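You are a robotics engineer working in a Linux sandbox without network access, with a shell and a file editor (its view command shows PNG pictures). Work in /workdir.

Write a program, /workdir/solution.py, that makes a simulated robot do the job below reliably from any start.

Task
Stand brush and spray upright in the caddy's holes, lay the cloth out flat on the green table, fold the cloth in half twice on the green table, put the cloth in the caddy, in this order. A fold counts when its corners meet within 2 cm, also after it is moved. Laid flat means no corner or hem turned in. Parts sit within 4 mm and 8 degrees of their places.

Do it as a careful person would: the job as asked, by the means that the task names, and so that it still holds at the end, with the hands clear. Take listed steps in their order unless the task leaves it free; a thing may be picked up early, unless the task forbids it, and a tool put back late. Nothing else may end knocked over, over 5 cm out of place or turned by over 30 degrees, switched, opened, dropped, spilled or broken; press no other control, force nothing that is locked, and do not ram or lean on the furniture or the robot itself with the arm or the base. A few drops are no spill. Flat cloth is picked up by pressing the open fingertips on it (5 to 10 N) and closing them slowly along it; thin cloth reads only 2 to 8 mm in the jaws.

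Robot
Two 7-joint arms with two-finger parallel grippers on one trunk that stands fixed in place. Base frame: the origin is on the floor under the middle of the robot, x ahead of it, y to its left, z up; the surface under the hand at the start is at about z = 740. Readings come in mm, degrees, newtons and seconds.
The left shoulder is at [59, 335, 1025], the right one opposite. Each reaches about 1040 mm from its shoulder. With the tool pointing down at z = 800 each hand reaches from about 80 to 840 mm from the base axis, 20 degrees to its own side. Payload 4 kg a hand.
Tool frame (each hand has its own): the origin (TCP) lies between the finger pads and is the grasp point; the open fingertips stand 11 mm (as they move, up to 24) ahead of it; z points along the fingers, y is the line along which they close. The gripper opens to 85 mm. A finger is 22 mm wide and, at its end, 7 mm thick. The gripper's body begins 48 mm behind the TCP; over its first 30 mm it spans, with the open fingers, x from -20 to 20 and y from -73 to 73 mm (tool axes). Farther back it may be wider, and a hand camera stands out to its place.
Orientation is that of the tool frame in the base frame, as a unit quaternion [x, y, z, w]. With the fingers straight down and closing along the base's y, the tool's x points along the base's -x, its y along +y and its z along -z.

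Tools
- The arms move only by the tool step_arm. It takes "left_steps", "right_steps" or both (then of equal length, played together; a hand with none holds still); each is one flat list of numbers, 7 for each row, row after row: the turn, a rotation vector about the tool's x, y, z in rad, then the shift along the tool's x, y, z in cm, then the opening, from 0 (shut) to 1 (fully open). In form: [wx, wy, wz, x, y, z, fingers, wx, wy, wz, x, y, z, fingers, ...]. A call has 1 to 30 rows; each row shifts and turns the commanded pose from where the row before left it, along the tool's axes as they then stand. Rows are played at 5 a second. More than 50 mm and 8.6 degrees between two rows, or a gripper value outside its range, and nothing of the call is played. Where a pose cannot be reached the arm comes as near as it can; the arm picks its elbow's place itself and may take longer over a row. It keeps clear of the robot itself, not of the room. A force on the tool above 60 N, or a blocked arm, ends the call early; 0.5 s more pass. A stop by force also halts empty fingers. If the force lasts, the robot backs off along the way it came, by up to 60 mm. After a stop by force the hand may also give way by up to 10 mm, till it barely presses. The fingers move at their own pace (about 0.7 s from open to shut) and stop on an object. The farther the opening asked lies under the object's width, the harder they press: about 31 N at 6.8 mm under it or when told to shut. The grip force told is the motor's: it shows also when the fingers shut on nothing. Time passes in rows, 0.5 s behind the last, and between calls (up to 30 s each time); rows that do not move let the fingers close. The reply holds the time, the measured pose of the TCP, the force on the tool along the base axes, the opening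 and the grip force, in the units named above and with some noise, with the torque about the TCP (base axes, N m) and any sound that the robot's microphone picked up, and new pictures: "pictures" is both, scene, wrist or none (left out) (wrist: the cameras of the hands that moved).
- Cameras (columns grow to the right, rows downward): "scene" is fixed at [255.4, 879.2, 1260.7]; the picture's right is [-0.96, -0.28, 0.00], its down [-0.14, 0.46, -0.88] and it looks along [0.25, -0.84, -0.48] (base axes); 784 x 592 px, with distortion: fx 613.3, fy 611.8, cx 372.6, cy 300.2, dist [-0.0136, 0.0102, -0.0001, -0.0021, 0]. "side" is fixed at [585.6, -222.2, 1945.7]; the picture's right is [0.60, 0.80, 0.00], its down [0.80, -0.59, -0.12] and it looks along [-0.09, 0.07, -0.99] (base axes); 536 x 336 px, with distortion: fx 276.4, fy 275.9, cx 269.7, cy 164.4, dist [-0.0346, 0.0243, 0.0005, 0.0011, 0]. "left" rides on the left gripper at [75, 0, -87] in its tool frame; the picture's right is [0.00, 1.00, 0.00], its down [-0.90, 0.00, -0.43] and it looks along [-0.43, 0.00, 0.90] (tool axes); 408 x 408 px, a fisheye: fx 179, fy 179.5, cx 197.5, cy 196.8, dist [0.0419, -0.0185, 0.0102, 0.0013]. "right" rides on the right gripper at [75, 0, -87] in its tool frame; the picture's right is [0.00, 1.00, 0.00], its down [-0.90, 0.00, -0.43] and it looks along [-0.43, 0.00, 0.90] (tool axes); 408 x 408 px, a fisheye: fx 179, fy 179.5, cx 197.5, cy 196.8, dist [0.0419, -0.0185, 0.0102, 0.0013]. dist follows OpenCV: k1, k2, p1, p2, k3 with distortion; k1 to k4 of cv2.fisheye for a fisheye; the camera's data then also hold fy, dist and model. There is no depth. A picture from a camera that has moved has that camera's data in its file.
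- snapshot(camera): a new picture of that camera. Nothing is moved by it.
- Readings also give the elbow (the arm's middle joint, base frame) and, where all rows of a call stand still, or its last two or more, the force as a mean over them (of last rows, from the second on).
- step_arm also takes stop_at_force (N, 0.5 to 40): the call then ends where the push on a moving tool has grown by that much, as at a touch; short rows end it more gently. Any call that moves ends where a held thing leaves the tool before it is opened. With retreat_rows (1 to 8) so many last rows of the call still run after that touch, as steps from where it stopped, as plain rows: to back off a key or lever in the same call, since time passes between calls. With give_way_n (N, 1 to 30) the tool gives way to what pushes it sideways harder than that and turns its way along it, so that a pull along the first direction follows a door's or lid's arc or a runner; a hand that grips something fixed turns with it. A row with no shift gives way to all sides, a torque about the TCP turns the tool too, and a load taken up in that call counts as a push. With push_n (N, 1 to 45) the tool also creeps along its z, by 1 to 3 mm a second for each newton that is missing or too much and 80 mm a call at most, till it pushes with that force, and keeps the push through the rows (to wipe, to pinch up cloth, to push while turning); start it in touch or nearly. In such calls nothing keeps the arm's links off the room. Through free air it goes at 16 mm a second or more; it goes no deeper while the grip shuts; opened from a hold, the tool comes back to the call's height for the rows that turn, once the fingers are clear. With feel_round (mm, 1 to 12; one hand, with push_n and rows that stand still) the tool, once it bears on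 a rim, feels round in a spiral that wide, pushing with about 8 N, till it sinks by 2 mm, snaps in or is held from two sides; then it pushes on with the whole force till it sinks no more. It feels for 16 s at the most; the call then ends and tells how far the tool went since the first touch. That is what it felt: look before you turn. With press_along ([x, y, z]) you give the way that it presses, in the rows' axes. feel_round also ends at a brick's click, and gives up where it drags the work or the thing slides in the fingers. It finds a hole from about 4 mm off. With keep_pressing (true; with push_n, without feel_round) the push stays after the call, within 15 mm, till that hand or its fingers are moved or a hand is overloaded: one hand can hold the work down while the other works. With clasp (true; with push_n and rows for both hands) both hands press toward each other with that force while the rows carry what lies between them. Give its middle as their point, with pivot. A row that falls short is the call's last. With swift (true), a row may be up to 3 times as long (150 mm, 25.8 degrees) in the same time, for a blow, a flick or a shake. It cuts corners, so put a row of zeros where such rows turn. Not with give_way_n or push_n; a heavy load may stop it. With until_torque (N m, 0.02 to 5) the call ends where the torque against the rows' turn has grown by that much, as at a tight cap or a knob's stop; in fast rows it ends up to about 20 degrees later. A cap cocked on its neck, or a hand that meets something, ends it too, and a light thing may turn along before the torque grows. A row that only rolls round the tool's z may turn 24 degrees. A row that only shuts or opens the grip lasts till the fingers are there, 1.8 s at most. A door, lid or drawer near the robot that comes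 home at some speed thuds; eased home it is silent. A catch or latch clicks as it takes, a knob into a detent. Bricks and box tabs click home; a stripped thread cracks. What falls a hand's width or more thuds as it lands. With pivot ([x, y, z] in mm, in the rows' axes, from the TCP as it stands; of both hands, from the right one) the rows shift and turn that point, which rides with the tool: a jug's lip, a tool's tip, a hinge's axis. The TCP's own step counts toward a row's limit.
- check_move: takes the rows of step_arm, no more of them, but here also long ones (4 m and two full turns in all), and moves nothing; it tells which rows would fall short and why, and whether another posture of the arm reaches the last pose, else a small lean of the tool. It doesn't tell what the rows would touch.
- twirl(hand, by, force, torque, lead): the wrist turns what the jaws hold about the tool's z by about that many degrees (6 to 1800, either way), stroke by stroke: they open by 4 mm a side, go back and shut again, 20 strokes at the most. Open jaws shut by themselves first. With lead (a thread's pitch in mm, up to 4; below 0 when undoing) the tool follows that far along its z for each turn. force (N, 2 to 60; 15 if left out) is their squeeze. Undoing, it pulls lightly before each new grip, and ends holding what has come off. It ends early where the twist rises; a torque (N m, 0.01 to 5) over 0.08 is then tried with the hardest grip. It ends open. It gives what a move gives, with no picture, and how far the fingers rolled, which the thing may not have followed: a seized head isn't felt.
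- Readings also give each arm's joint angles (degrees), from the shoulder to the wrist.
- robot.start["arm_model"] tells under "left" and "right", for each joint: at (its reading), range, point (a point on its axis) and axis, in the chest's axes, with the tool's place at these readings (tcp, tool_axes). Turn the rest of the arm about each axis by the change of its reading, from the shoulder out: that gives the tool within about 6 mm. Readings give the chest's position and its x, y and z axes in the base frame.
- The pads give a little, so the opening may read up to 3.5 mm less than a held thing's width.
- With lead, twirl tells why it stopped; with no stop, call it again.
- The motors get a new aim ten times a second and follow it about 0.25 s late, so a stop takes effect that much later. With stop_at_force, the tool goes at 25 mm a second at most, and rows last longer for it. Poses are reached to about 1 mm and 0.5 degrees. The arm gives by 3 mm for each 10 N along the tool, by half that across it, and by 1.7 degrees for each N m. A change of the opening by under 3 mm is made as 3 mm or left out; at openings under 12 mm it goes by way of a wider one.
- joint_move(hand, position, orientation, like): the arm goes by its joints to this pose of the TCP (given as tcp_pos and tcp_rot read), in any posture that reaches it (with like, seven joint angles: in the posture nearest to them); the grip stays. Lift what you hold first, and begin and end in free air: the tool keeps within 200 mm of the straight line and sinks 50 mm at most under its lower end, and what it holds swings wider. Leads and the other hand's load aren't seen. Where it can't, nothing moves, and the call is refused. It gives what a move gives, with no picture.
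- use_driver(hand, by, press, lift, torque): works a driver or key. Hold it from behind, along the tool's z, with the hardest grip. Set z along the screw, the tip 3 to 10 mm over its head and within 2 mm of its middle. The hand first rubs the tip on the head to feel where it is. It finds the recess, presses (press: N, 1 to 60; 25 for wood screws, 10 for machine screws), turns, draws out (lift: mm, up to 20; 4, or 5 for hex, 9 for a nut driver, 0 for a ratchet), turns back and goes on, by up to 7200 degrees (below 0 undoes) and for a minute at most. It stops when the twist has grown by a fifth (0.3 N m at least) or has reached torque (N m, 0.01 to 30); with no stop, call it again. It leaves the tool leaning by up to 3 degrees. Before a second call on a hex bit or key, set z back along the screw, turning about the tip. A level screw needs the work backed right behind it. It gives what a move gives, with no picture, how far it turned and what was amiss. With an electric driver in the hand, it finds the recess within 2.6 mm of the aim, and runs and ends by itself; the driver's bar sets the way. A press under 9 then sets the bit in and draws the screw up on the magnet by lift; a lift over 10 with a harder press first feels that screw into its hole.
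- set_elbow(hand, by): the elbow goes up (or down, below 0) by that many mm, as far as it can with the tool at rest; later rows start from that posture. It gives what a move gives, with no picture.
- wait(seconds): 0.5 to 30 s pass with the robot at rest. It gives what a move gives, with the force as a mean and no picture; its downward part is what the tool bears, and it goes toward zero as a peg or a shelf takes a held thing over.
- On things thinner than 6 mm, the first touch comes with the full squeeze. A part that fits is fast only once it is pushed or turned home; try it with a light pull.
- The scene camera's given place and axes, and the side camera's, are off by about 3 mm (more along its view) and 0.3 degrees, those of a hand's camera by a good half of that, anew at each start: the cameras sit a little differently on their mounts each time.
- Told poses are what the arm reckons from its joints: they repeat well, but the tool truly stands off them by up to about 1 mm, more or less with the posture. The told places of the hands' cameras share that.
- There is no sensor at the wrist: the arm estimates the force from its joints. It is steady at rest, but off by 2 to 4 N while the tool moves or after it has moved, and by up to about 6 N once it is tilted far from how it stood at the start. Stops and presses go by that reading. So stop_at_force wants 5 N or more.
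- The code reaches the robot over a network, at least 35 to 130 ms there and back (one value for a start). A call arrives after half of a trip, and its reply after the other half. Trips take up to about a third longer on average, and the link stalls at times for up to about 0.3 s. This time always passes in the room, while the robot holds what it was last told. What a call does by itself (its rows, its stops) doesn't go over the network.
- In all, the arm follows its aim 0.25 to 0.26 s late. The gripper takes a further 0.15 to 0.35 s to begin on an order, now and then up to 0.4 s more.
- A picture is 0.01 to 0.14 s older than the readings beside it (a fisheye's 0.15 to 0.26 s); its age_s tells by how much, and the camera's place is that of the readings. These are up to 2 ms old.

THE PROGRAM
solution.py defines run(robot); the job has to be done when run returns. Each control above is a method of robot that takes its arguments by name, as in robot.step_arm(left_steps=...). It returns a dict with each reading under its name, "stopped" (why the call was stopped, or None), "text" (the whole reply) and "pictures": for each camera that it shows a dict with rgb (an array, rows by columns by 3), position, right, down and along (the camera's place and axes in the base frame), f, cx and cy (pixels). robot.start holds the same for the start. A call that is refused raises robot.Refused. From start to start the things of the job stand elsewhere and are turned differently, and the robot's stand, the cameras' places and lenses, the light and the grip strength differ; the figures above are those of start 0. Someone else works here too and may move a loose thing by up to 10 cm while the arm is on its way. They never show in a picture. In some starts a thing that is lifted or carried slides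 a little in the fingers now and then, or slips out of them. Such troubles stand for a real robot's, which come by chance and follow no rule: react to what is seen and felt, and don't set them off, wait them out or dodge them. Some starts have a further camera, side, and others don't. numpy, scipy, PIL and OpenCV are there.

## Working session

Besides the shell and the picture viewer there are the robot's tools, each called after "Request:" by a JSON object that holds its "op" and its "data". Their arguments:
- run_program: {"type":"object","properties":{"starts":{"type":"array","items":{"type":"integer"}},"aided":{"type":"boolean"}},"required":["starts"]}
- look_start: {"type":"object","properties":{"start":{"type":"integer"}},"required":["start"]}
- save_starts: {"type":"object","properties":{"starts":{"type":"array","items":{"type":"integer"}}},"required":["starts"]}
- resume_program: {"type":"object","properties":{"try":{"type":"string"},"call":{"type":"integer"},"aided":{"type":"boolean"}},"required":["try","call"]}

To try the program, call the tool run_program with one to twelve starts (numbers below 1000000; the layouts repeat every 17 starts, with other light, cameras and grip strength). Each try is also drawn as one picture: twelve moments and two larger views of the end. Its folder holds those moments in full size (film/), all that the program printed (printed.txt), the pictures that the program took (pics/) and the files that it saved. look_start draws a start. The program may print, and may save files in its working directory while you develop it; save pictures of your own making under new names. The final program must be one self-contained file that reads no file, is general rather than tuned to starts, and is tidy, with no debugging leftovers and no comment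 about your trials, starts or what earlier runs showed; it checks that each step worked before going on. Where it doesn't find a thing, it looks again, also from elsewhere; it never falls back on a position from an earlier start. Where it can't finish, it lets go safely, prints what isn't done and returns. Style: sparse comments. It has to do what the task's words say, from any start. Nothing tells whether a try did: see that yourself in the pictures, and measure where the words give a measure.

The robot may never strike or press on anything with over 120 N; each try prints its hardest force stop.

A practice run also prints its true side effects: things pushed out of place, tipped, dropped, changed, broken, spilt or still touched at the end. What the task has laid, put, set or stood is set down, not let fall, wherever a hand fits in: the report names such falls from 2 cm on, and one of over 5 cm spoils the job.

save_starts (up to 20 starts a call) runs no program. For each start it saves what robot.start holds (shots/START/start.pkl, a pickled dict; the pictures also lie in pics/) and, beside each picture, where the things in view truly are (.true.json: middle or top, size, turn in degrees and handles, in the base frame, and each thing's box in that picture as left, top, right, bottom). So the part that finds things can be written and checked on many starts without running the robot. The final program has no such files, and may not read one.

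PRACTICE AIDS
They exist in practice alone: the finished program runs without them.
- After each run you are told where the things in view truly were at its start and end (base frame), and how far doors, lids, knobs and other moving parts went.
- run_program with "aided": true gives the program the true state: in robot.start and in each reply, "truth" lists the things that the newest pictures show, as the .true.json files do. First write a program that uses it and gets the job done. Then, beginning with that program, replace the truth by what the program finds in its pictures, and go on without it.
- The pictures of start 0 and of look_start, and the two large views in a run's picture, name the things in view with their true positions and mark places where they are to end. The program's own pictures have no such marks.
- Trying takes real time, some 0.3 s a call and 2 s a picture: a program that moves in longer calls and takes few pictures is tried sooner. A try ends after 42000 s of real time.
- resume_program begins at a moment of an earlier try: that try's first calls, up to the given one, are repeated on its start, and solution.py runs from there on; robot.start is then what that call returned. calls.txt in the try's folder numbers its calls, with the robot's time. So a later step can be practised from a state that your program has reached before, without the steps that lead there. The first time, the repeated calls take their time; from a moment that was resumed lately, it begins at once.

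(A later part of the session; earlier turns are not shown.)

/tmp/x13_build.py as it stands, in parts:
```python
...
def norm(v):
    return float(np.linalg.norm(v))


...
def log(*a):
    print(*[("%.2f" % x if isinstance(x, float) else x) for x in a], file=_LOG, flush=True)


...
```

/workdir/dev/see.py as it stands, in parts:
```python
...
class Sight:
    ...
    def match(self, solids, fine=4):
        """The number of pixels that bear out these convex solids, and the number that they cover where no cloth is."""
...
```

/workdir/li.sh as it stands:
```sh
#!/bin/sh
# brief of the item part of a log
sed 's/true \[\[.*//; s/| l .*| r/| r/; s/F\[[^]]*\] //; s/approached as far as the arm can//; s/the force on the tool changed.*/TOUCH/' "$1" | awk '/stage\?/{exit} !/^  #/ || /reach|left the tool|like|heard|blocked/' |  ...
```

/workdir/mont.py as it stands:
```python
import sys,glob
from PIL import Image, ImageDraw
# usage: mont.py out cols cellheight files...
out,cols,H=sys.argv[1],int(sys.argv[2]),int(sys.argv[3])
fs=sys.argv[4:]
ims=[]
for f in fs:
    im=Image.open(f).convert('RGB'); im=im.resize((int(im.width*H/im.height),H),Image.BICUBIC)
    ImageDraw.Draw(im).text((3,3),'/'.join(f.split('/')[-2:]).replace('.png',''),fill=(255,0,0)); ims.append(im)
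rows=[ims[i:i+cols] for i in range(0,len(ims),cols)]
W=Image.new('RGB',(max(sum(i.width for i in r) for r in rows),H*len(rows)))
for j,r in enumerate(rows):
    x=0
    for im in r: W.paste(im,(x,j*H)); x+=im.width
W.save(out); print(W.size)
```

View /tmp/m.png

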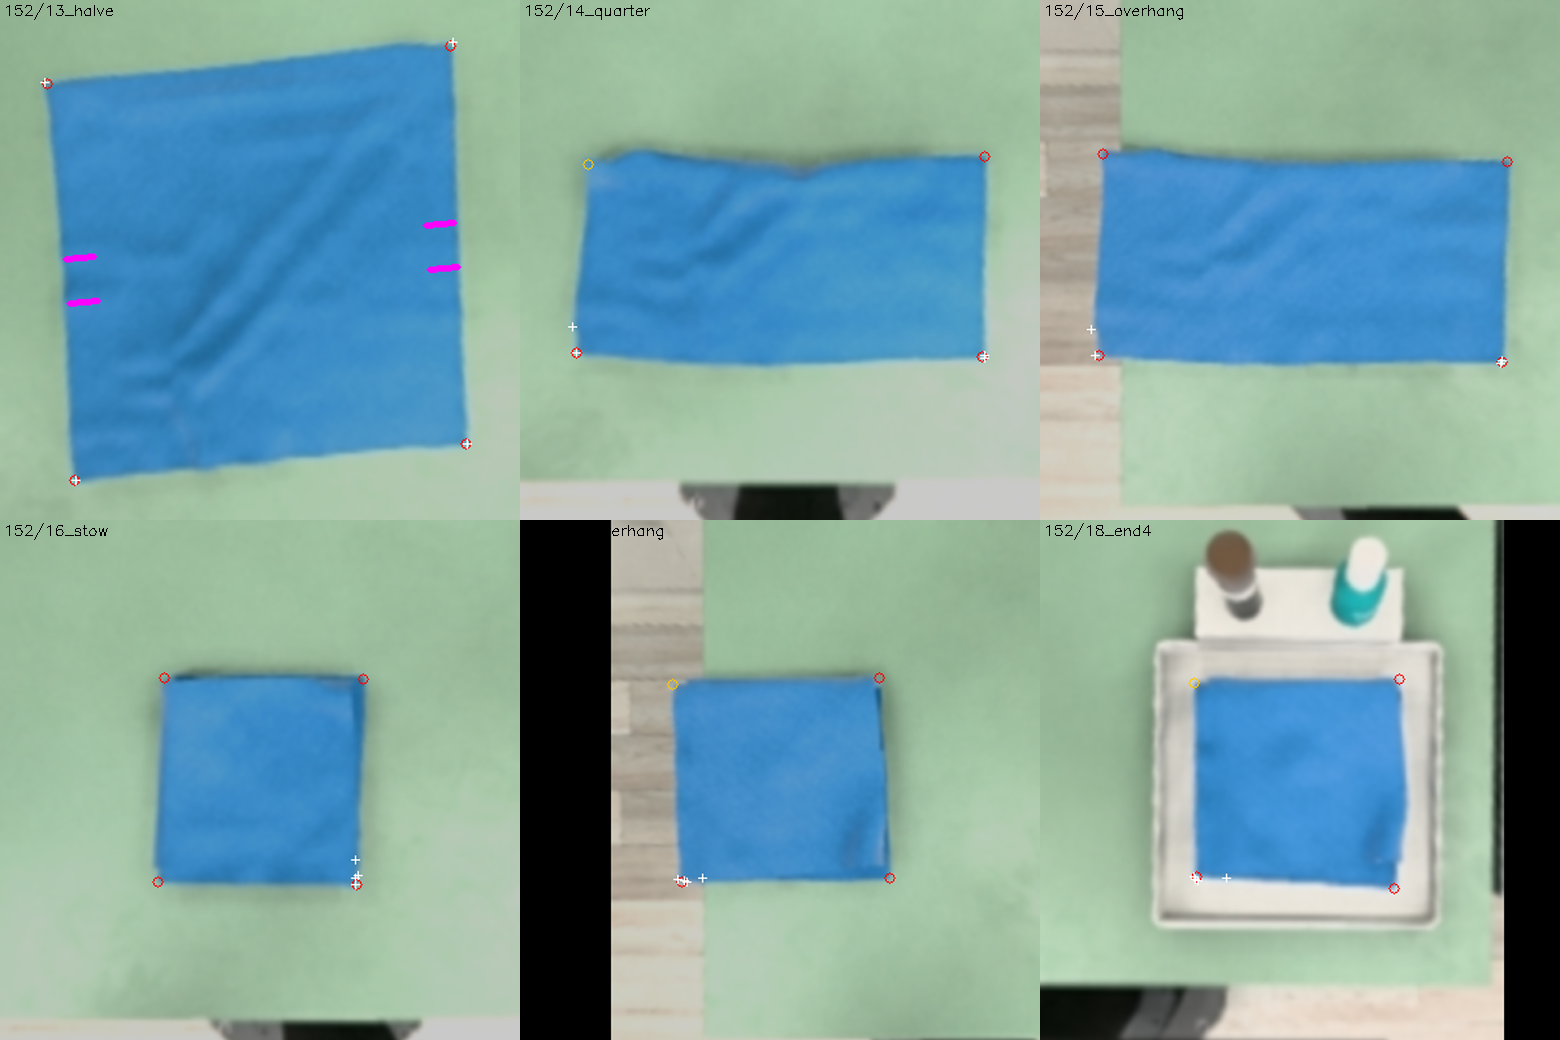

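View /tmp/m2.png

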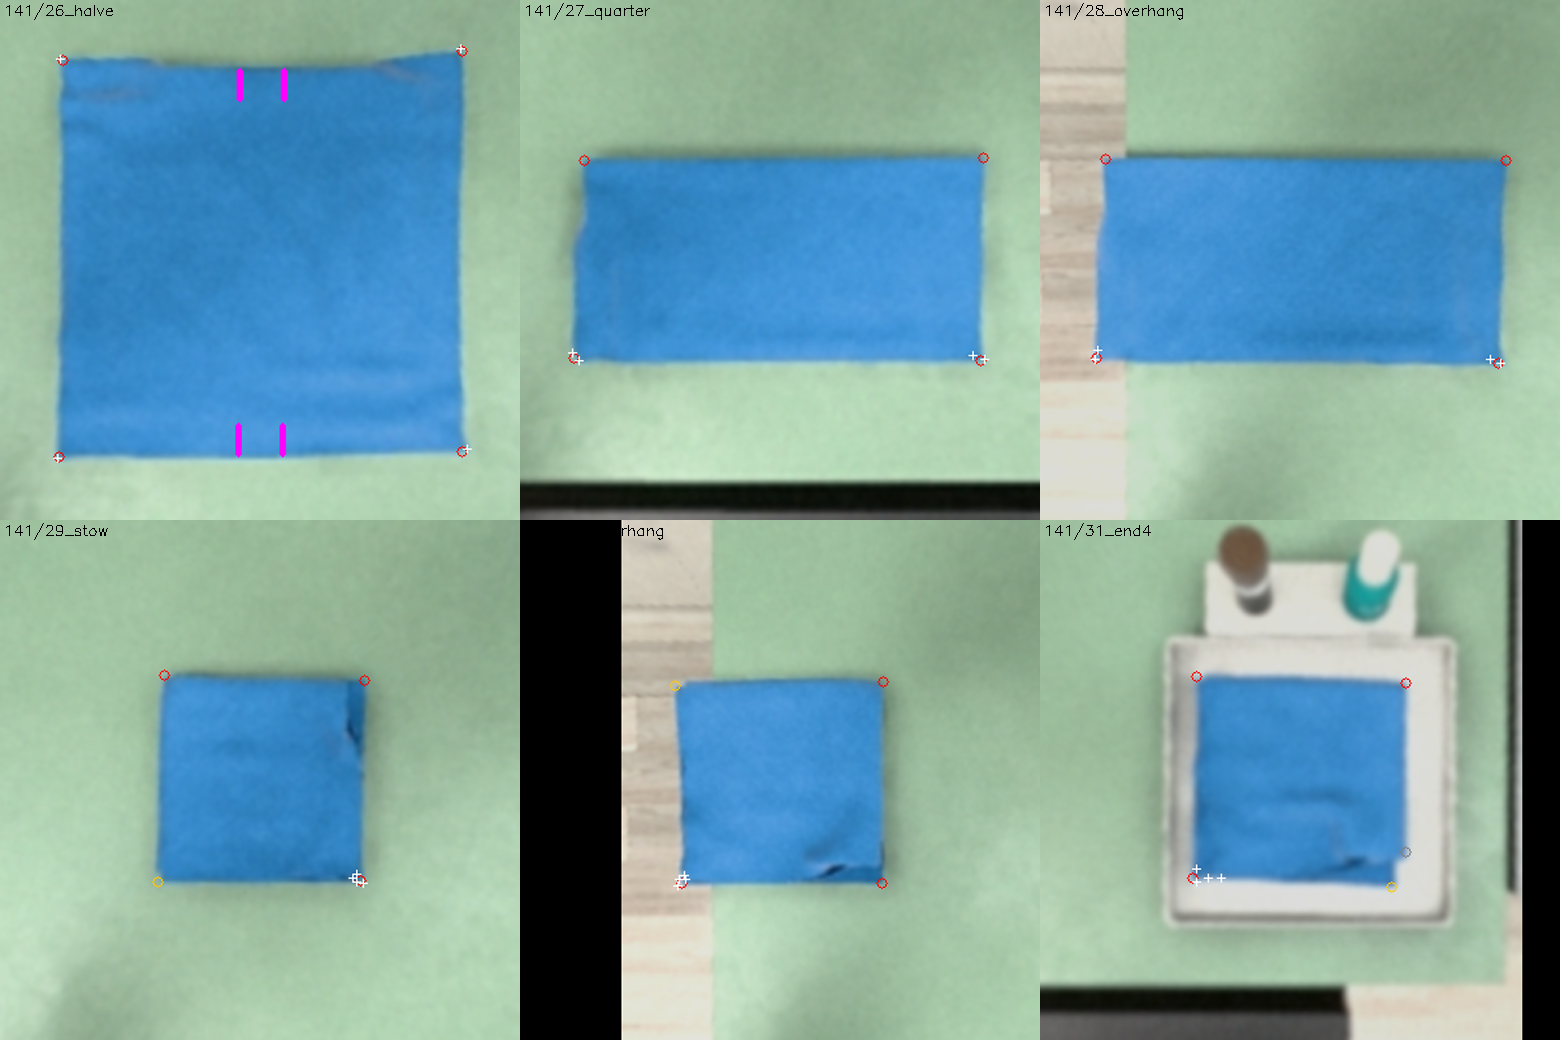

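```bash
cd /workdir && cat > /tmp/t1.py <<'EOF'
import re,glob,json,numpy as np
for f in sorted(glob.glob('/workdir/runs/049_start*/log.txt')+glob.glob('/workdir/runs/05[01]_start*/log.txt')+glob.glob('/workdir/runs/06[2-9]_start*/log.txt')):
    st=None; row=''; 
    for l in open(f):
        l=l.strip()
        m=re.match(r'stage\? area (\S+) stray (\S+) skew (\S+) whole (\S+) \[(.*)\] gaps \[(.*)\] open (\S+)',l)
        if m: st=m; continue
        if l.startswith('raised?'): cur=' '.join('%2.0f'%float(x.split(':')[1].split('/')[0]) for x in l.split()[1:])
        m=re.match(r'== \d+ (halve|quarter|stow|end4).*true (\[\[.*\]\]) top (\S+)',l)
        if m:
            c=np.array(json.loads(m.group(2))); sides=[round(float(x)) for x in st.group(5).split()]; g=[round(float(x)) for x in st.group(6).split()]
            if m.group(1)=='halve': row='H a%.2f st%2.0f sk%2.0f top%2.0f curl[%s]'%(float(st.group(1)),float(st.group(2)),float(st.group(3)),float(m.group(3))-741,cur if 'cur' in dir() else '')
            elif m.group(1)=='quarter': row+=' | Q %s st%2.0f sk%2.0f g%2d,%2d'%(sides,float(st.group(2)),float(st.group(3)),g[0],g[1])
            elif m.group(1)=='stow': row+=' | S %d-%d st%2.0f g%2d'%(sides[0],sides[3],float(st.group(2)),g[-1])
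            else:
                flat=max(np.linalg.norm((a-b)[:2]) for a in c for b in c); rad=np.linalg.norm(c-c.mean(0),axis=1).max()
                row+=' | E %d-%d st%2.0f g%2d flat%2.0f r%2.0f'%(sides[0],sides[3],float(st.group(2)),g[-1],flat,rad)
    print(f.split('/')[3][:3],f.split('/')[3][-3:],row)
EOF
python3 /tmp/t1.py
```

```text
Traceback (most recent call last):
  File "/tmp/t1.py", line 8, in <module>
    if l.startswith('raised?'): cur=' '.join('%2.0f'%float(x.split(':')[1].split('/')[0]) for x in l.split()[1:])
                                    ~~~~~~~~^^^^^^^^^^^^^^^^^^^^^^^^^^^^^^^^^^^^^^^^^^^^^^^^^^^^^^^^^^^^^^^^^^^^^
  File "/tmp/t1.py", line 8, in <genexpr>
    if l.startswith('raised?'): cur=' '.join('%2.0f'%float(x.split(':')[1].split('/')[0]) for x in l.split()[1:])
                                                           ~~~~~~~~~~~~^^^
IndexError: list index out of range
```

```bash
cd /workdir && sed -i "s/for x in l.split()\[1:\])/for x in l.split()[1:] if ':' in x)/" /tmp/t1.py && python3 /tmp/t1.py
```

```text
049 105 H a0.95 st 5 sk 5 top 8 curl[] | Q [146, 152, 311, 312] st 5 sk 4 g 2, 8 | S 152-157 st 2 g16 | E 152-158 st 3 g14 flat10 r 8
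049 106 H a0.98 st 6 sk 1 top 8 curl[] | Q [156, 157, 314, 318] st 3 sk 3 g 3, 4 | S 156-162 st 2 g 8 | E 152-163 st 4 g13 flat 9 r 7
049 107 H a0.95 st 4 sk14 top 9 curl[] | Q [156, 156, 312, 313] st 4 sk 4 g 2, 6 | S 155-157 st 2 g14 | E 155-161 st 2 g13 flat11 r 7
049 108 H a0.96 st 4 sk13 top 7 curl[] | Q [155, 157, 316, 320] st 5 sk 3 g 6,11 | S 157-160 st 2 g10 | E 156-160 st 3 g12 flat 6 r 8
049 109 H a0.99 st 6 sk 3 top 7 curl[] | Q [151, 156, 318, 321] st 4 sk 3 g 5, 8 | S 158-163 st 4 g15 | E 153-164 st 6 g15 flat15 r 9
049 110 H a0.97 st 6 sk16 top10 curl[] | Q [153, 158, 315, 318] st 6 sk 0 g 7,11 | S 153-161 st 3 g16 | E 151-162 st 3 g13 flat 8 r 8
049 111 H a0.96 st 6 sk13 top 9 curl[]
049 112 H a0.97 st 6 sk 5 top10 curl[] | Q [155, 156, 317, 320] st 3 sk 2 g 4, 8 | S 154-163 st 4 g13 | E 152-162 st 2 g14 flat10 r 7
049 113 H a0.96 st 7 sk22 top 8 curl[] | Q [150, 156, 312, 324] st 4 sk 5 g 9,13 | S 151-161 st 4 g18 | E 153-162 st 3 g17 flat14 r10
049 114 H a0.96 st 4 sk10 top 8 curl[] | Q [151, 152, 313, 324] st 6 sk 1 g13,13 | S 153-161 st 3 g17 | E 155-164 st 3 g16 flat12 r11
049 115 H a0.97 st 6 sk 9 top14 curl[] | Q [156, 156, 312, 320] st 3 sk 3 g 4,23 | S 146-161 st 3 g22 | E 142-159 st 5 g20 flat 8 r13
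049 116 H a0.97 st 5 sk 9 top 8 curl[] | Q [152, 155, 311, 321] st 4 sk 4 g 6,10 | S 153-163 st 3 g 8 | E 155-163 st 3 g10 flat 9 r 6
050 117 H a0.99 st 7 sk16 top11 curl[ 4  6] | Q [158, 159, 315, 321] st 4 sk 2 g 5, 6 | S 156-164 st 4 g24 | E 150-162 st 3 g23 flat15 r16
050 118 H a0.96 st 5 sk14 top10 curl[ 4  2] | Q [154, 156, 314, 325] st10 sk 2 g10,12 | S 154-161 st 2 g14 | E 150-163 st 4 g15 flat13 r 9
050 119 H a0.96 st 6 sk 4 top12 curl[ 5  4] | Q [154, 155, 318, 320] st 3 sk 1 g 4,12 | S 156-159 st 3 g27 | E 156-159 st 2 g20 flat11 r12
050 120 H a0.96 st 4 sk 5 top 7 curl[ 6  5] | Q [151, 156, 317, 322] st 8 sk 4 g 7, 7 | S 155-161 st 2 g14 | E 157-160 st 3 g18 flat11 r11
050 121 H a0.95 st 3 sk12 top 9 curl[ 4  1] | Q [155, 157, 312, 316] st 4 sk 3 g 3, 4 | S 153-162 st 3 g14 | E 152-161 st 2 g15 flat 6 r10
050 122 H a0.95 st 6 sk21 top 9 curl[-8  5] | Q [153, 157, 313, 323] st 4 sk 4 g 6,10 | S 155-160 st 3 g14 | E 149-160 st 4 g15 flat10 r 9
050 123 H a0.95 st 5 sk15 top 7 curl[ 1  5] | Q [153, 155, 315, 318] st 2 sk 2 g 9,10 | S 154-158 st 2 g16 | E 156-161 st 3 g16 flat13 r 9
050 124 H a0.95 st 8 sk14 top 8 curl[ 3  3] | Q [155, 155, 313, 324] st 5 sk 4 g 8,10 | S 154-160 st 2 g23 | E 152-160 st 6 g23 flat17 r13
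050 125 H a0.95 st 4 sk20 top 7 curl[ 0  4] | Q [156, 157, 316, 323] st 4 sk 0 g 7,12 | S 155-161 st 3 g16 | E 156-161 st 3 g16 flat11 r 9
050 126 H a0.95 st 5 sk19 top10 curl[ 5  4] | Q [153, 153, 315, 326] st 4 sk 1 g10,11 | S 153-160 st 3 g14 | E 143-161 st 3 g18 flat12 r 9
050 127 H a0.96 st 4 sk 9 top 8 curl[ 4  4] | Q [157, 159, 314, 320] st 3 sk 4 g 7, 8 | S 155-159 st 2 g10 | E 155-164 st 6 g13 flat13 r 8
050 128 H a0.96 st 5 sk 6 top 7 curl[ 4  1] | Q [156, 157, 319, 321] st 5 sk 0 g 7, 9 | S 154-160 st 2 g11 | E 156-160 st 2 g14 flat11 r 8
051 129 H a0.96 st 4 sk 9 top 8 curl[ 0 -1  1  2] | Q [156, 156, 316, 316] st 3 sk 4 g 6,10 | S 154-159 st 3 g15 | E 158-161 st 3 g17 flat14 r11
051 130 H a0.94 st 8 sk16 top10 curl[-1  8  7  1] | Q [154, 155, 310, 319] st 3 sk 2 g 6,10 | S 152-160 st 3 g 8 | E 152-161 st 2 g 8 flat 6 r 4
051 131 H a0.96 st 4 sk 5 top10 curl[ 9  2  0  0] | Q [156, 157, 318, 319] st 2 sk 2 g 6, 9 | S 154-162 st 3 g13 | E 154-160 st 3 g15 flat11 r 8
051 132 H a0.96 st 4 sk 8 top11 curl[-0  2  1  6] | Q [155, 155, 314, 316] st 3 sk 3 g 6, 6 | S 152-159 st 3 g11 | E 146-161 st 3 g 9 flat 5 r 5
051 133 
051 134 
051 135 H a0.96 st 7 sk20 top15 curl[-2 14  2  0] | Q [153, 156, 312, 318] st 3 sk 0 g 9,11 | S 155-159 st 3 g12 | E 150-162 st 2 g15 flat 7 r 8
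051 136 
051 137 H a0.96 st 2 sk 6 top10 curl[ 3  0  1  2] | Q [154, 154, 315, 318] st 3 sk 1 g 6, 7 | S 153-159 st 2 g14 | E 152-158 st 5 g16 flat11 r 8
051 138 H a0.96 st 7 sk 7 top10 curl[ 2  2  0  1] | Q [154, 155, 314, 317] st 4 sk 3 g 6, 8 | S 156-158 st 3 g12 | E 155-160 st 3 g13 flat10 r 8
051 139 H a0.95 st10 sk14 top10 curl[-0  3 -6 -1] | Q [150, 154, 316, 316] st 5 sk 3 g 3,12 | S 154-160 st 2 g14 | E 151-165 st 7 g13 flat13 r 8
051 140 H a0.97 st 7 sk11 top11 curl[ 0  2 -2  5] | Q [157, 159, 319, 319] st 4 sk 1 g 9,11 | S 158-161 st 3 g13 | E 155-162 st 3 g12 flat11 r 8
062 141 H a0.93 st11 sk 9 top15 curl[-0  5  5  8] | Q [153, 156, 307, 312] st 4 sk10 g 9,12 | S 154-158 st 3 g17 | E 154-161 st 9 g24 flat20 r14
062 142 H a0.97 st 3 sk 3 top 8 curl[-1 -1 -0 12] | Q [155, 156, 315, 317] st 4 sk 0 g 7, 9 | S 156-160 st 3 g13 | E 152-161 st 3 g12 flat 4 r 8
062 143 H a0.95 st 5 sk 9 top 9 curl[ 3  2  1  6] | Q [154, 155, 312, 317] st 4 sk 2 g 5, 7 | S 155-161 st 3 g19 | E 155-164 st 4 g19 flat13 r10
062 144 H a0.95 st 4 sk 9 top 7 curl[ 1  1  2  1] | Q [155, 155, 314, 316] st 5 sk 3 g 5, 7 | S 155-159 st 3 g10 | E 156-162 st 3 g11 flat10 r 6
062 145 H a0.97 st12 sk 1 top10 curl[ 3  7  3  2] | Q [155, 155, 316, 316] st 3 sk 0 g 7,16 | S 156-161 st 2 g18 | E 153-157 st 2 g16 flat11 r 9
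062 146 H a0.97 st 4 sk 5 top10 curl[ 2  0  0  9] | Q [156, 156, 317, 318] st 3 sk 0 g 5, 9 | S 155-160 st 3 g11 | E 156-162 st 3 g13 flat11 r 8
062 147 H a0.96 st 6 sk12 top 8 curl[-2  1  1  0] | Q [154, 155, 312, 316] st 4 sk 1 g 4, 8 | S 150-161 st 3 g13 | E 141-159 st 3 g11 flat10 r 6
062 148 H a0.94 st 7 sk18 top 8 curl[ 1  1  0 -0] | Q [155, 155, 314, 317] st 3 sk 2 g 9, 9 | S 154-158 st 3 g15 | E 153-158 st 2 g14 flat11 r 9
062 149 H a0.95 st 5 sk 2 top 7 curl[ 8  1  3  2] | Q [154, 156, 312, 317] st 2 sk 1 g 5, 6 | S 155-161 st 3 g11 | E 155-160 st 4 g11 flat 8 r 7
062 150 H a0.95 st 4 sk22 top 9 curl[-1  0  9  2] | Q [154, 155, 310, 321] st 4 sk 0 g 8,11 | S 154-161 st 3 g13 | E 153-160 st 3 g11 flat11 r 8
062 151 H a0.95 st 4 sk 8 top 7 curl[ 6  4 -1  3] | Q [154, 156, 314, 316] st 3 sk 3 g 4, 8 | S 146-164 st 4 g10 | E 145-164 st 3 g11 flat 3 r 6
062 152 H a0.94 st 5 sk17 top 9 curl[ 2  2  2 -0] | Q [145, 154, 305, 312] st10 sk12 g 4,20 | S 153-159 st 2 g19 | E 150-161 st 8 g26 flat25 r18
```

```bash
cd /workdir && cat > /tmp/t2.py <<'EOF'
import re,glob,json,numpy as np
np.set_printoptions(precision=1,suppress=True,linewidth=200)
A={k:[] for k in('quarter','stow','overhang','end4')}; names=[]
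for f in sorted(glob.glob('/workdir/runs/049_start*/log.txt')+glob.glob('/workdir/runs/05[01]_start*/log.txt')+glob.glob('/workdir/runs/06[2-9]_start*/log.txt')):
    C={}; line=90
    for l in open(f):
        l=l.strip()
        if l.startswith('line '): line=float(l.split()[1])
        m=re.match(r'== \d+ (halve|quarter|stow|overhang|end4).*true (\[\[.*\]\]) top (\S+)',l)
        if m: C[m.group(1)]=np.array(json.loads(m.group(2)),float)
    if 'end4' not in C: continue
    d=np.array([np.cos(np.radians(line)),np.sin(np.radians(line))]); far=np.array([d[1],-d[0]])
    c=C['halve'][:,:2]-C['halve'][:,:2].mean(0)
    order=[int(np.argmax(c@(far*a+d*b))) for a,b in((1,-1),(-1,-1),(-1,1),(1,1))]
    names.append(f.split('/')[3][-3:])
    for k in A:
        x=C[k][order]
        if k=='quarter': x=np.r_[x[:2]-x[0],x[2:]-x[3]]
        else: x=x-np.r_[x[:,:2].mean(0),x[0,2]]
        A[k].append(x)
for k in A:
    a=np.array(A[k]); print(k,len(a)); 
    for i,n in enumerate(('far-right(bottom)','near-right','near-left','far-left(top)')): print('   %-18s'%n,'mean',a[:,i].mean(0),'sd',a[:,i].std(0))
a=np.array(A['end4'])
for n,x,s in zip(names,a,A['stow']):
    g={(i,j):np.linalg.norm(x[i]-x[j]) for i in range(4) for j in range(i)}; k=max(g,key=g.get)
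    if g[k]>15.5: print(n,'%.0f'%g[k],k,x[k[0]]-x[k[1]],'| table',s[k[0]]-s[k[1]])
EOF
python3 /tmp/t2.py
```

```text
quarter 44
   far-right(bottom)  mean [0. 0. 0.] sd [0. 0. 0.]
   near-right         mean [-0.9 28.   2.5] sd [ 3.8 90.8  4.3]
   near-left          mean [-2.9 26.9  3. ] sd [ 3.8 91.1  2.8]
   far-left(top)      mean [0. 0. 0.] sd [0. 0. 0.]
stow 44
   far-right(bottom)  mean [ 0.3 -0.3  0. ] sd [2.1 3.9 0. ]
   near-right         mean [ 0.  -1.2  2.4] sd [2.2 2.9 2.5]
   near-left          mean [-1.4  0.1  6.3] sd [1.8 2.9 3.2]
   far-left(top)      mean [1.  1.3 9.7] sd [2.6 4.2 5.6]
overhang 44
   far-right(bottom)  mean [-0.2 -1.5  0. ] sd [3.9 2.3 0. ]
   near-right         mean [-1.2 -0.3  3.7] sd [2.7 2.1 3.4]
   near-left          mean [0.1 2.  7.8] sd [3.  1.6 3.9]
   far-left(top)      mean [ 1.3 -0.1 11.4] sd [4.2 2.8 6.8]
end4 44
   far-right(bottom)  mean [0.9 2.6 0. ] sd [3.8 2.2 0. ]
   near-right         mean [-1.3  1.1  2.3] sd [2.8 2.2 2.6]
   near-left          mean [-0.7 -0.4  6.1] sd [3.  1.8 3.2]
   far-left(top)      mean [ 1.2 -3.3  9.2] sd [3.6 3.6 5.5]
113 17 (3, 0) [-11.  -8.  11.] | table [  3. -11.  14.]
114 16 (3, 0) [-6. -6. 14.] | table [ 4. -9. 14.]
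115 20 (3, 0) [ 3. -7. 18.] | table [ 3.  5. 21.]
117 23 (3, 0) [  8. -12.  18.] | table [ 8. 12. 19.]
119 20 (3, 0) [11. -2. 17.] | table [-4. 15. 22.]
120 18 (3, 0) [-8. -7. 15.] | table [-1. -7. 12.]
123 16 (3, 0) [11. -6. 10.] | table [-1. 13.  9.]
124 23 (3, 0) [14. -9. 16.] | table [ 5. 16. 16.]
125 16 (3, 0) [-2. -6. 15.] | table [ 2. -1. 16.]
126 18 (3, 0) [-11.  -5.  13.] | table [  0. -10.  10.]
129 17 (3, 0) [  4. -13.  10.] | table [ 3.  9. 11.]
137 16 (3, 0) [  1. -11.  11.] | table [ 3.  5. 13.]
141 24 (3, 0) [ -7. -19.  12.] | table [ 3. -3. 16.]
143 19 (3, 0) [12. -6. 13.] | table [ 0. 13. 14.]
145 16 (3, 0) [11. -1. 12.] | table [-4. 13. 12.]
152 26 (3, 0) [ -1. -25.   8.] | table [14.  0.  9.]
```

```bash
cd /workdir && for k in 152 141 144 147; do echo $k $(ls runs/062_start$k/pics/*.png | tail -12 | xargs -n1 basename); done
```

```text
152 177_left.png 178_right.png 180_left.png 188_left.png 191_left.png 196_scene.png 197_right.png 199_right.png 202_right.png 203_right.png 204_right.png 205_right.png
141 297_left.png 298_right.png 301_left.png 308_left.png 311_left.png 317_scene.png 318_right.png 320_right.png 323_right.png 324_right.png 325_right.png 326_right.png
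144 170_left.png 171_right.png 173_left.png 181_left.png 184_left.png 190_scene.png 191_right.png 193_right.png 199_right.png 200_right.png 201_right.png 202_right.png
147 201_left.png 202_right.png 205_left.png 212_left.png 215_left.png 221_scene.png 222_right.png 224_right.png 227_right.png 228_right.png 229_right.png 230_right.png
```

```bash
cd /workdir && python3 - <<'EOF'
import cv2,numpy as np
fs=[('152','191_left'),('141','311_left'),('144','184_left'),('147','215_left')]
ims=[]
for k,n in fs:
    im=cv2.imread(f'runs/062_start{k}/pics/{n}.png')
    im=cv2.resize(im[100:330,0:408],None,fx=2,fy=2,interpolation=cv2.INTER_CUBIC); cv2.putText(im,k,(5,20),0,0.7,(0,0,255),2); ims.append(im)
cv2.imwrite('/tmp/m.png',np.vstack([np.hstack(ims[:2]),np.hstack(ims[2:])]))
EOF
```

```text
(no output)
```

View /tmp/m.png

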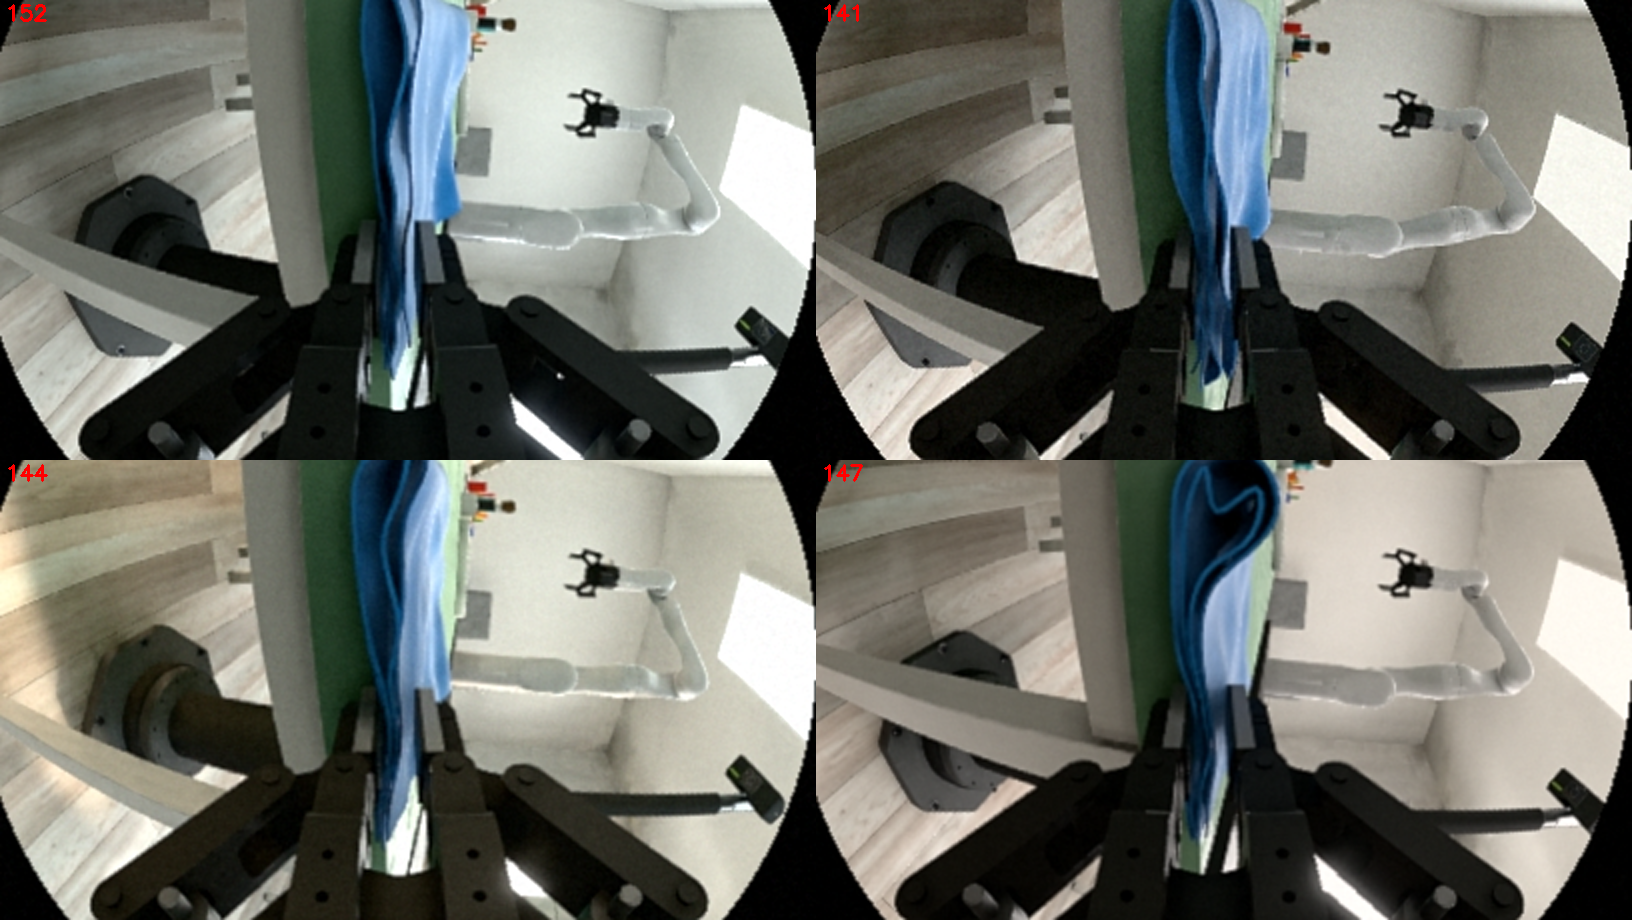

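```bash
cd /workdir && ./li.sh runs/062_start143/log.txt | cut -c1-200; for k in 141 142 144 145 146 147 148 149 150 151 152; do echo -n "$k: "; ./li.sh runs/062_start$k/log.txt | grep -c "^==" ; done
```

```text
  #1 t=1.7 {'hand': 'left', 'by': 200} | l [442.3, 125.2, 1048.8] w85.1 g0.1 j[22, 18, -8, 85, 3, 78, 149] left hand out of reach, : row 1
table (232, 932, -482, 406) caddy [ 396.7 -326. ] 0.00 {1: np.float64(11.0), -1: np.float64(15.5)} true [585.0, -40.0, 740.0] [420.0, -330.0, 757.0]
== 01 brush call=6 t=10.6 real=31 
   hover brush [ 719.5 -315.9] -> [ 722.5 -315.8] 0.58 true ([721.0, -318.0, 797.0], 0)
   at grip [ 722.5 -315.8] -> [ 721.3 -315.4] 0.77 true ([721.0, -318.0, 797.0], 0)
   gripped [ 722.8 -315.6  820.6] -> [ 722.  -315.6  740. ] true ([722.0, -318.0, 798.0], 1)
   slip [-1.5 -6.5] 0.70 ([528.0, -233.0, 845.0], 1)
   hole [ 529.2 -286. ] -> [ 527.9 -288.1] 12.25 0.44 true [ 527.5 -290. ] ([528.0, -233.0, 845.0], 1)
   seat height -0.10 at [-0.1 -0.1]
   in hole? brush 0.58 ([527.0, -291.0, 801.0], 0)
== 02 spray call=19 t=33.5 real=97 
   hover spray [ 680.6 -418.1] -> [ 682.7 -422.8] 0.78 true ([683.0, -422.0, 796.0], 0)
   at grip [ 682.7 -422.8] -> [ 683.5 -421.3] 0.71 true ([683.0, -422.0, 796.0], 0)
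   gripped [ 683.  -422.6  806.7] -> [ 683.  -421.1  740. ] true ([682.0, -422.0, 796.0], 0)
  #27 t=54.6  | r [558.9, -424.0, 855.0] w24.8 g0.0 j[-44, 56, -65, 88, 52, 70, 60] stopped in row 7 (right hand): the held thing left the tool; the commanded pose is now the measured one
  #29 t=65.8 {'hand': 'right', 'position': [398.8, -330.2, 1040.3], 'like': [-5, 10, 0, 100, 0, 70, -90], 'orientation': [-0.7071067811859922, 0.7071067811871029, 0.0, 0.0]} | r [398.9, -330
== 03 spray call=33 t=67.6 real=191 
   hover spray [ 542.  -424.3  185. ] -> [ 550.  -424.8  184.4] 0.71 true ([542.0, -425.0, 766.0], 80)
   finger room -12.33
  #38 t=84.6 {'push_n': 5} | r [560.8, -461.1, 788.9] w26.1 g0.1 j[-46, 60, -38, 77, 10, 62, 20] stopped in row 6 (right hand): the held thing left the tool; the commanded pose is now the me
== 04 spray call=43 t=90.5 real=258 
   hover spray [ 544.9 -442.3  190. ] -> [ 546.8 -444.3  188.8] 0.88 true ([545.0, -445.0, 757.0], 90)
   finger room 6.19
== 05 spray call=53 t=113.7 real=325 
   hover spray [ 552.  -477.6  190. ] -> [ 553.8 -479.9  190. ] 0.89 true ([553.0, -480.0, 757.0], 90)
   finger room 37.96
   refused it found no way there; nothing moved
  #61 t=142.0 {'hand': 'right', 'position': [628.402076322322, -66.10273696021673, 989.9131186925713], 'like': [0, 45, -30, 130, 0, -60, 30], 'orientation': [0.7997348700637907, 0.1772969522
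  #67 t=172.5 {'hand': 'right', 'position': [399.2, -330.3, 1039.2], 'like': [-5, 10, 0, 100, 0, 70, -90], 'orientation': [-0.7071067811859922, 0.7071067811871029, 0.0, 0.0]} | r [399.6, -33
== 06 spray call=71 t=175.9 real=517 
   hover spray [640.9 -57.9] -> [641.4 -58.3] 0.77 true ([642.0, -60.0, 796.0], 0)
   at grip [641.4 -58.3] -> [640.9 -59.3] 0.64 true ([642.0, -60.0, 796.0], 0)
   gripped [640.7 -57.8 807.6] -> [640.3 -58.8 740. ] true ([640.0, -59.0, 796.0], 0)
  #79 t=197.2  | r [636.7, -101.8, 854.5] w23.1 g0.0 j[6, 58, -39, 60, 34, 73, 50] stopped in row 4 (right hand): the held thing left the tool; the commanded pose is now the measured one
== 07 spray call=83 t=203.7 real=603 
   hover spray [640.9 -59.7] -> [641.3 -58.9] 0.76 true ([642.0, -61.0, 796.0], 0)
   at grip [641.3 -58.9] -> [641.6 -60.1] 0.61 true ([642.0, -61.0, 796.0], 0)
   gripped [641.2 -59.4 807.1] -> [640.6 -60.1 740. ] true ([641.0, -61.0, 796.0], 0)
   slip [-5.2 -5. ] 0.66 ([528.0, -424.0, 844.0], 0)
   hole [ 528.5 -367.5] -> [ 527.6 -370.1] 16.75 0.47 true [ 527.5 -370. ] ([528.0, -424.0, 844.0], 0)
   seat height -0.50 at [0.5 0.8]
   in hole? spray 0.19 ([528.0, -370.0, 800.0], 0)
141: 2
142: 2
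144: 2
145: 2
146: 2
147: 2
148: 2
149: 2
150: 2
151: 2
152: 2
```

```bash
cd /workdir && R=runs/062_start142; R2=runs/062_start151; python3 mont.py /tmp/m.png 5 300 $R/07*.png $R/08*.png $R/09*.png $R2/03*.png $R2/09*.png $R2/04*.png $R2/05*.png $R2/06*.png $R2/07*.png $R2/08*.png; grep -n "tip \|^==" runs/062_start151/log.txt | sed -n 3,16p | cut -c1-200
```

```text
(2259, 600)
41:== 03 first call=38 t=65.1 real=190 true [[466, 196, 741], [393, 217, 741], [302, 306, 741], [442, 239, 767]] top 802.0 open 0.18
53:== 04 hang call=50 t=87.9 real=528 true [[565, 116, 994], [489, 83, 1006], [523, 26, 1261], [509, 139, 1198]] top 1293.0 open 0.09
54:   tip [561.  119.3 993.3]
61:== 05 hang call=59 t=111.8 real=884 true [[546, 22, 1215], [525, 27, 1233], [486, -16, 1012], [515, 13, 989]] top 1326.0 open 0.1
62:   tip [505.8   6.1 987.1]
69:== 06 hang call=68 t=131.4 real=1262 true [[531, 66, 1036], [483, 23, 1004], [510, 76, 1182], [527, 78, 1249]] top 1330.0 open 0.11
70:   tip [ 486.9   25.8 1001.7]
75:== 07 hang call=74 t=142.8 real=1428 true [[513, 64, 1030], [474, 24, 1003], [510, 77, 1182], [526, 78, 1248]] top 1330.0 open 0.11
76:   tip [ 478.2   32.3 1001.2]
83:== 08 hang call=83 t=162.1 real=1645 true [[525, 48, 1250], [516, 7, 1269], [528, -14, 1040], [498, -14, 1003]] top 1303.0 open 0.11
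84:   tip [467.5  66.  988.7]
91:== 09 first call=90 t=182.0 real=1872 true [[486, 40, 741], [448, 20, 746], [484, 143, 741], [509, 122, 741]] top 814.0 open 0.23
103:== 10 hang call=100 t=206.5 real=2124 true [[532, 96, 1008], [542, 80, 1237], [493, 37, 1044], [525, -47, 920]] top 1273.0 open 0.16
104:   tip [521.4 -49.1 919.5]
```

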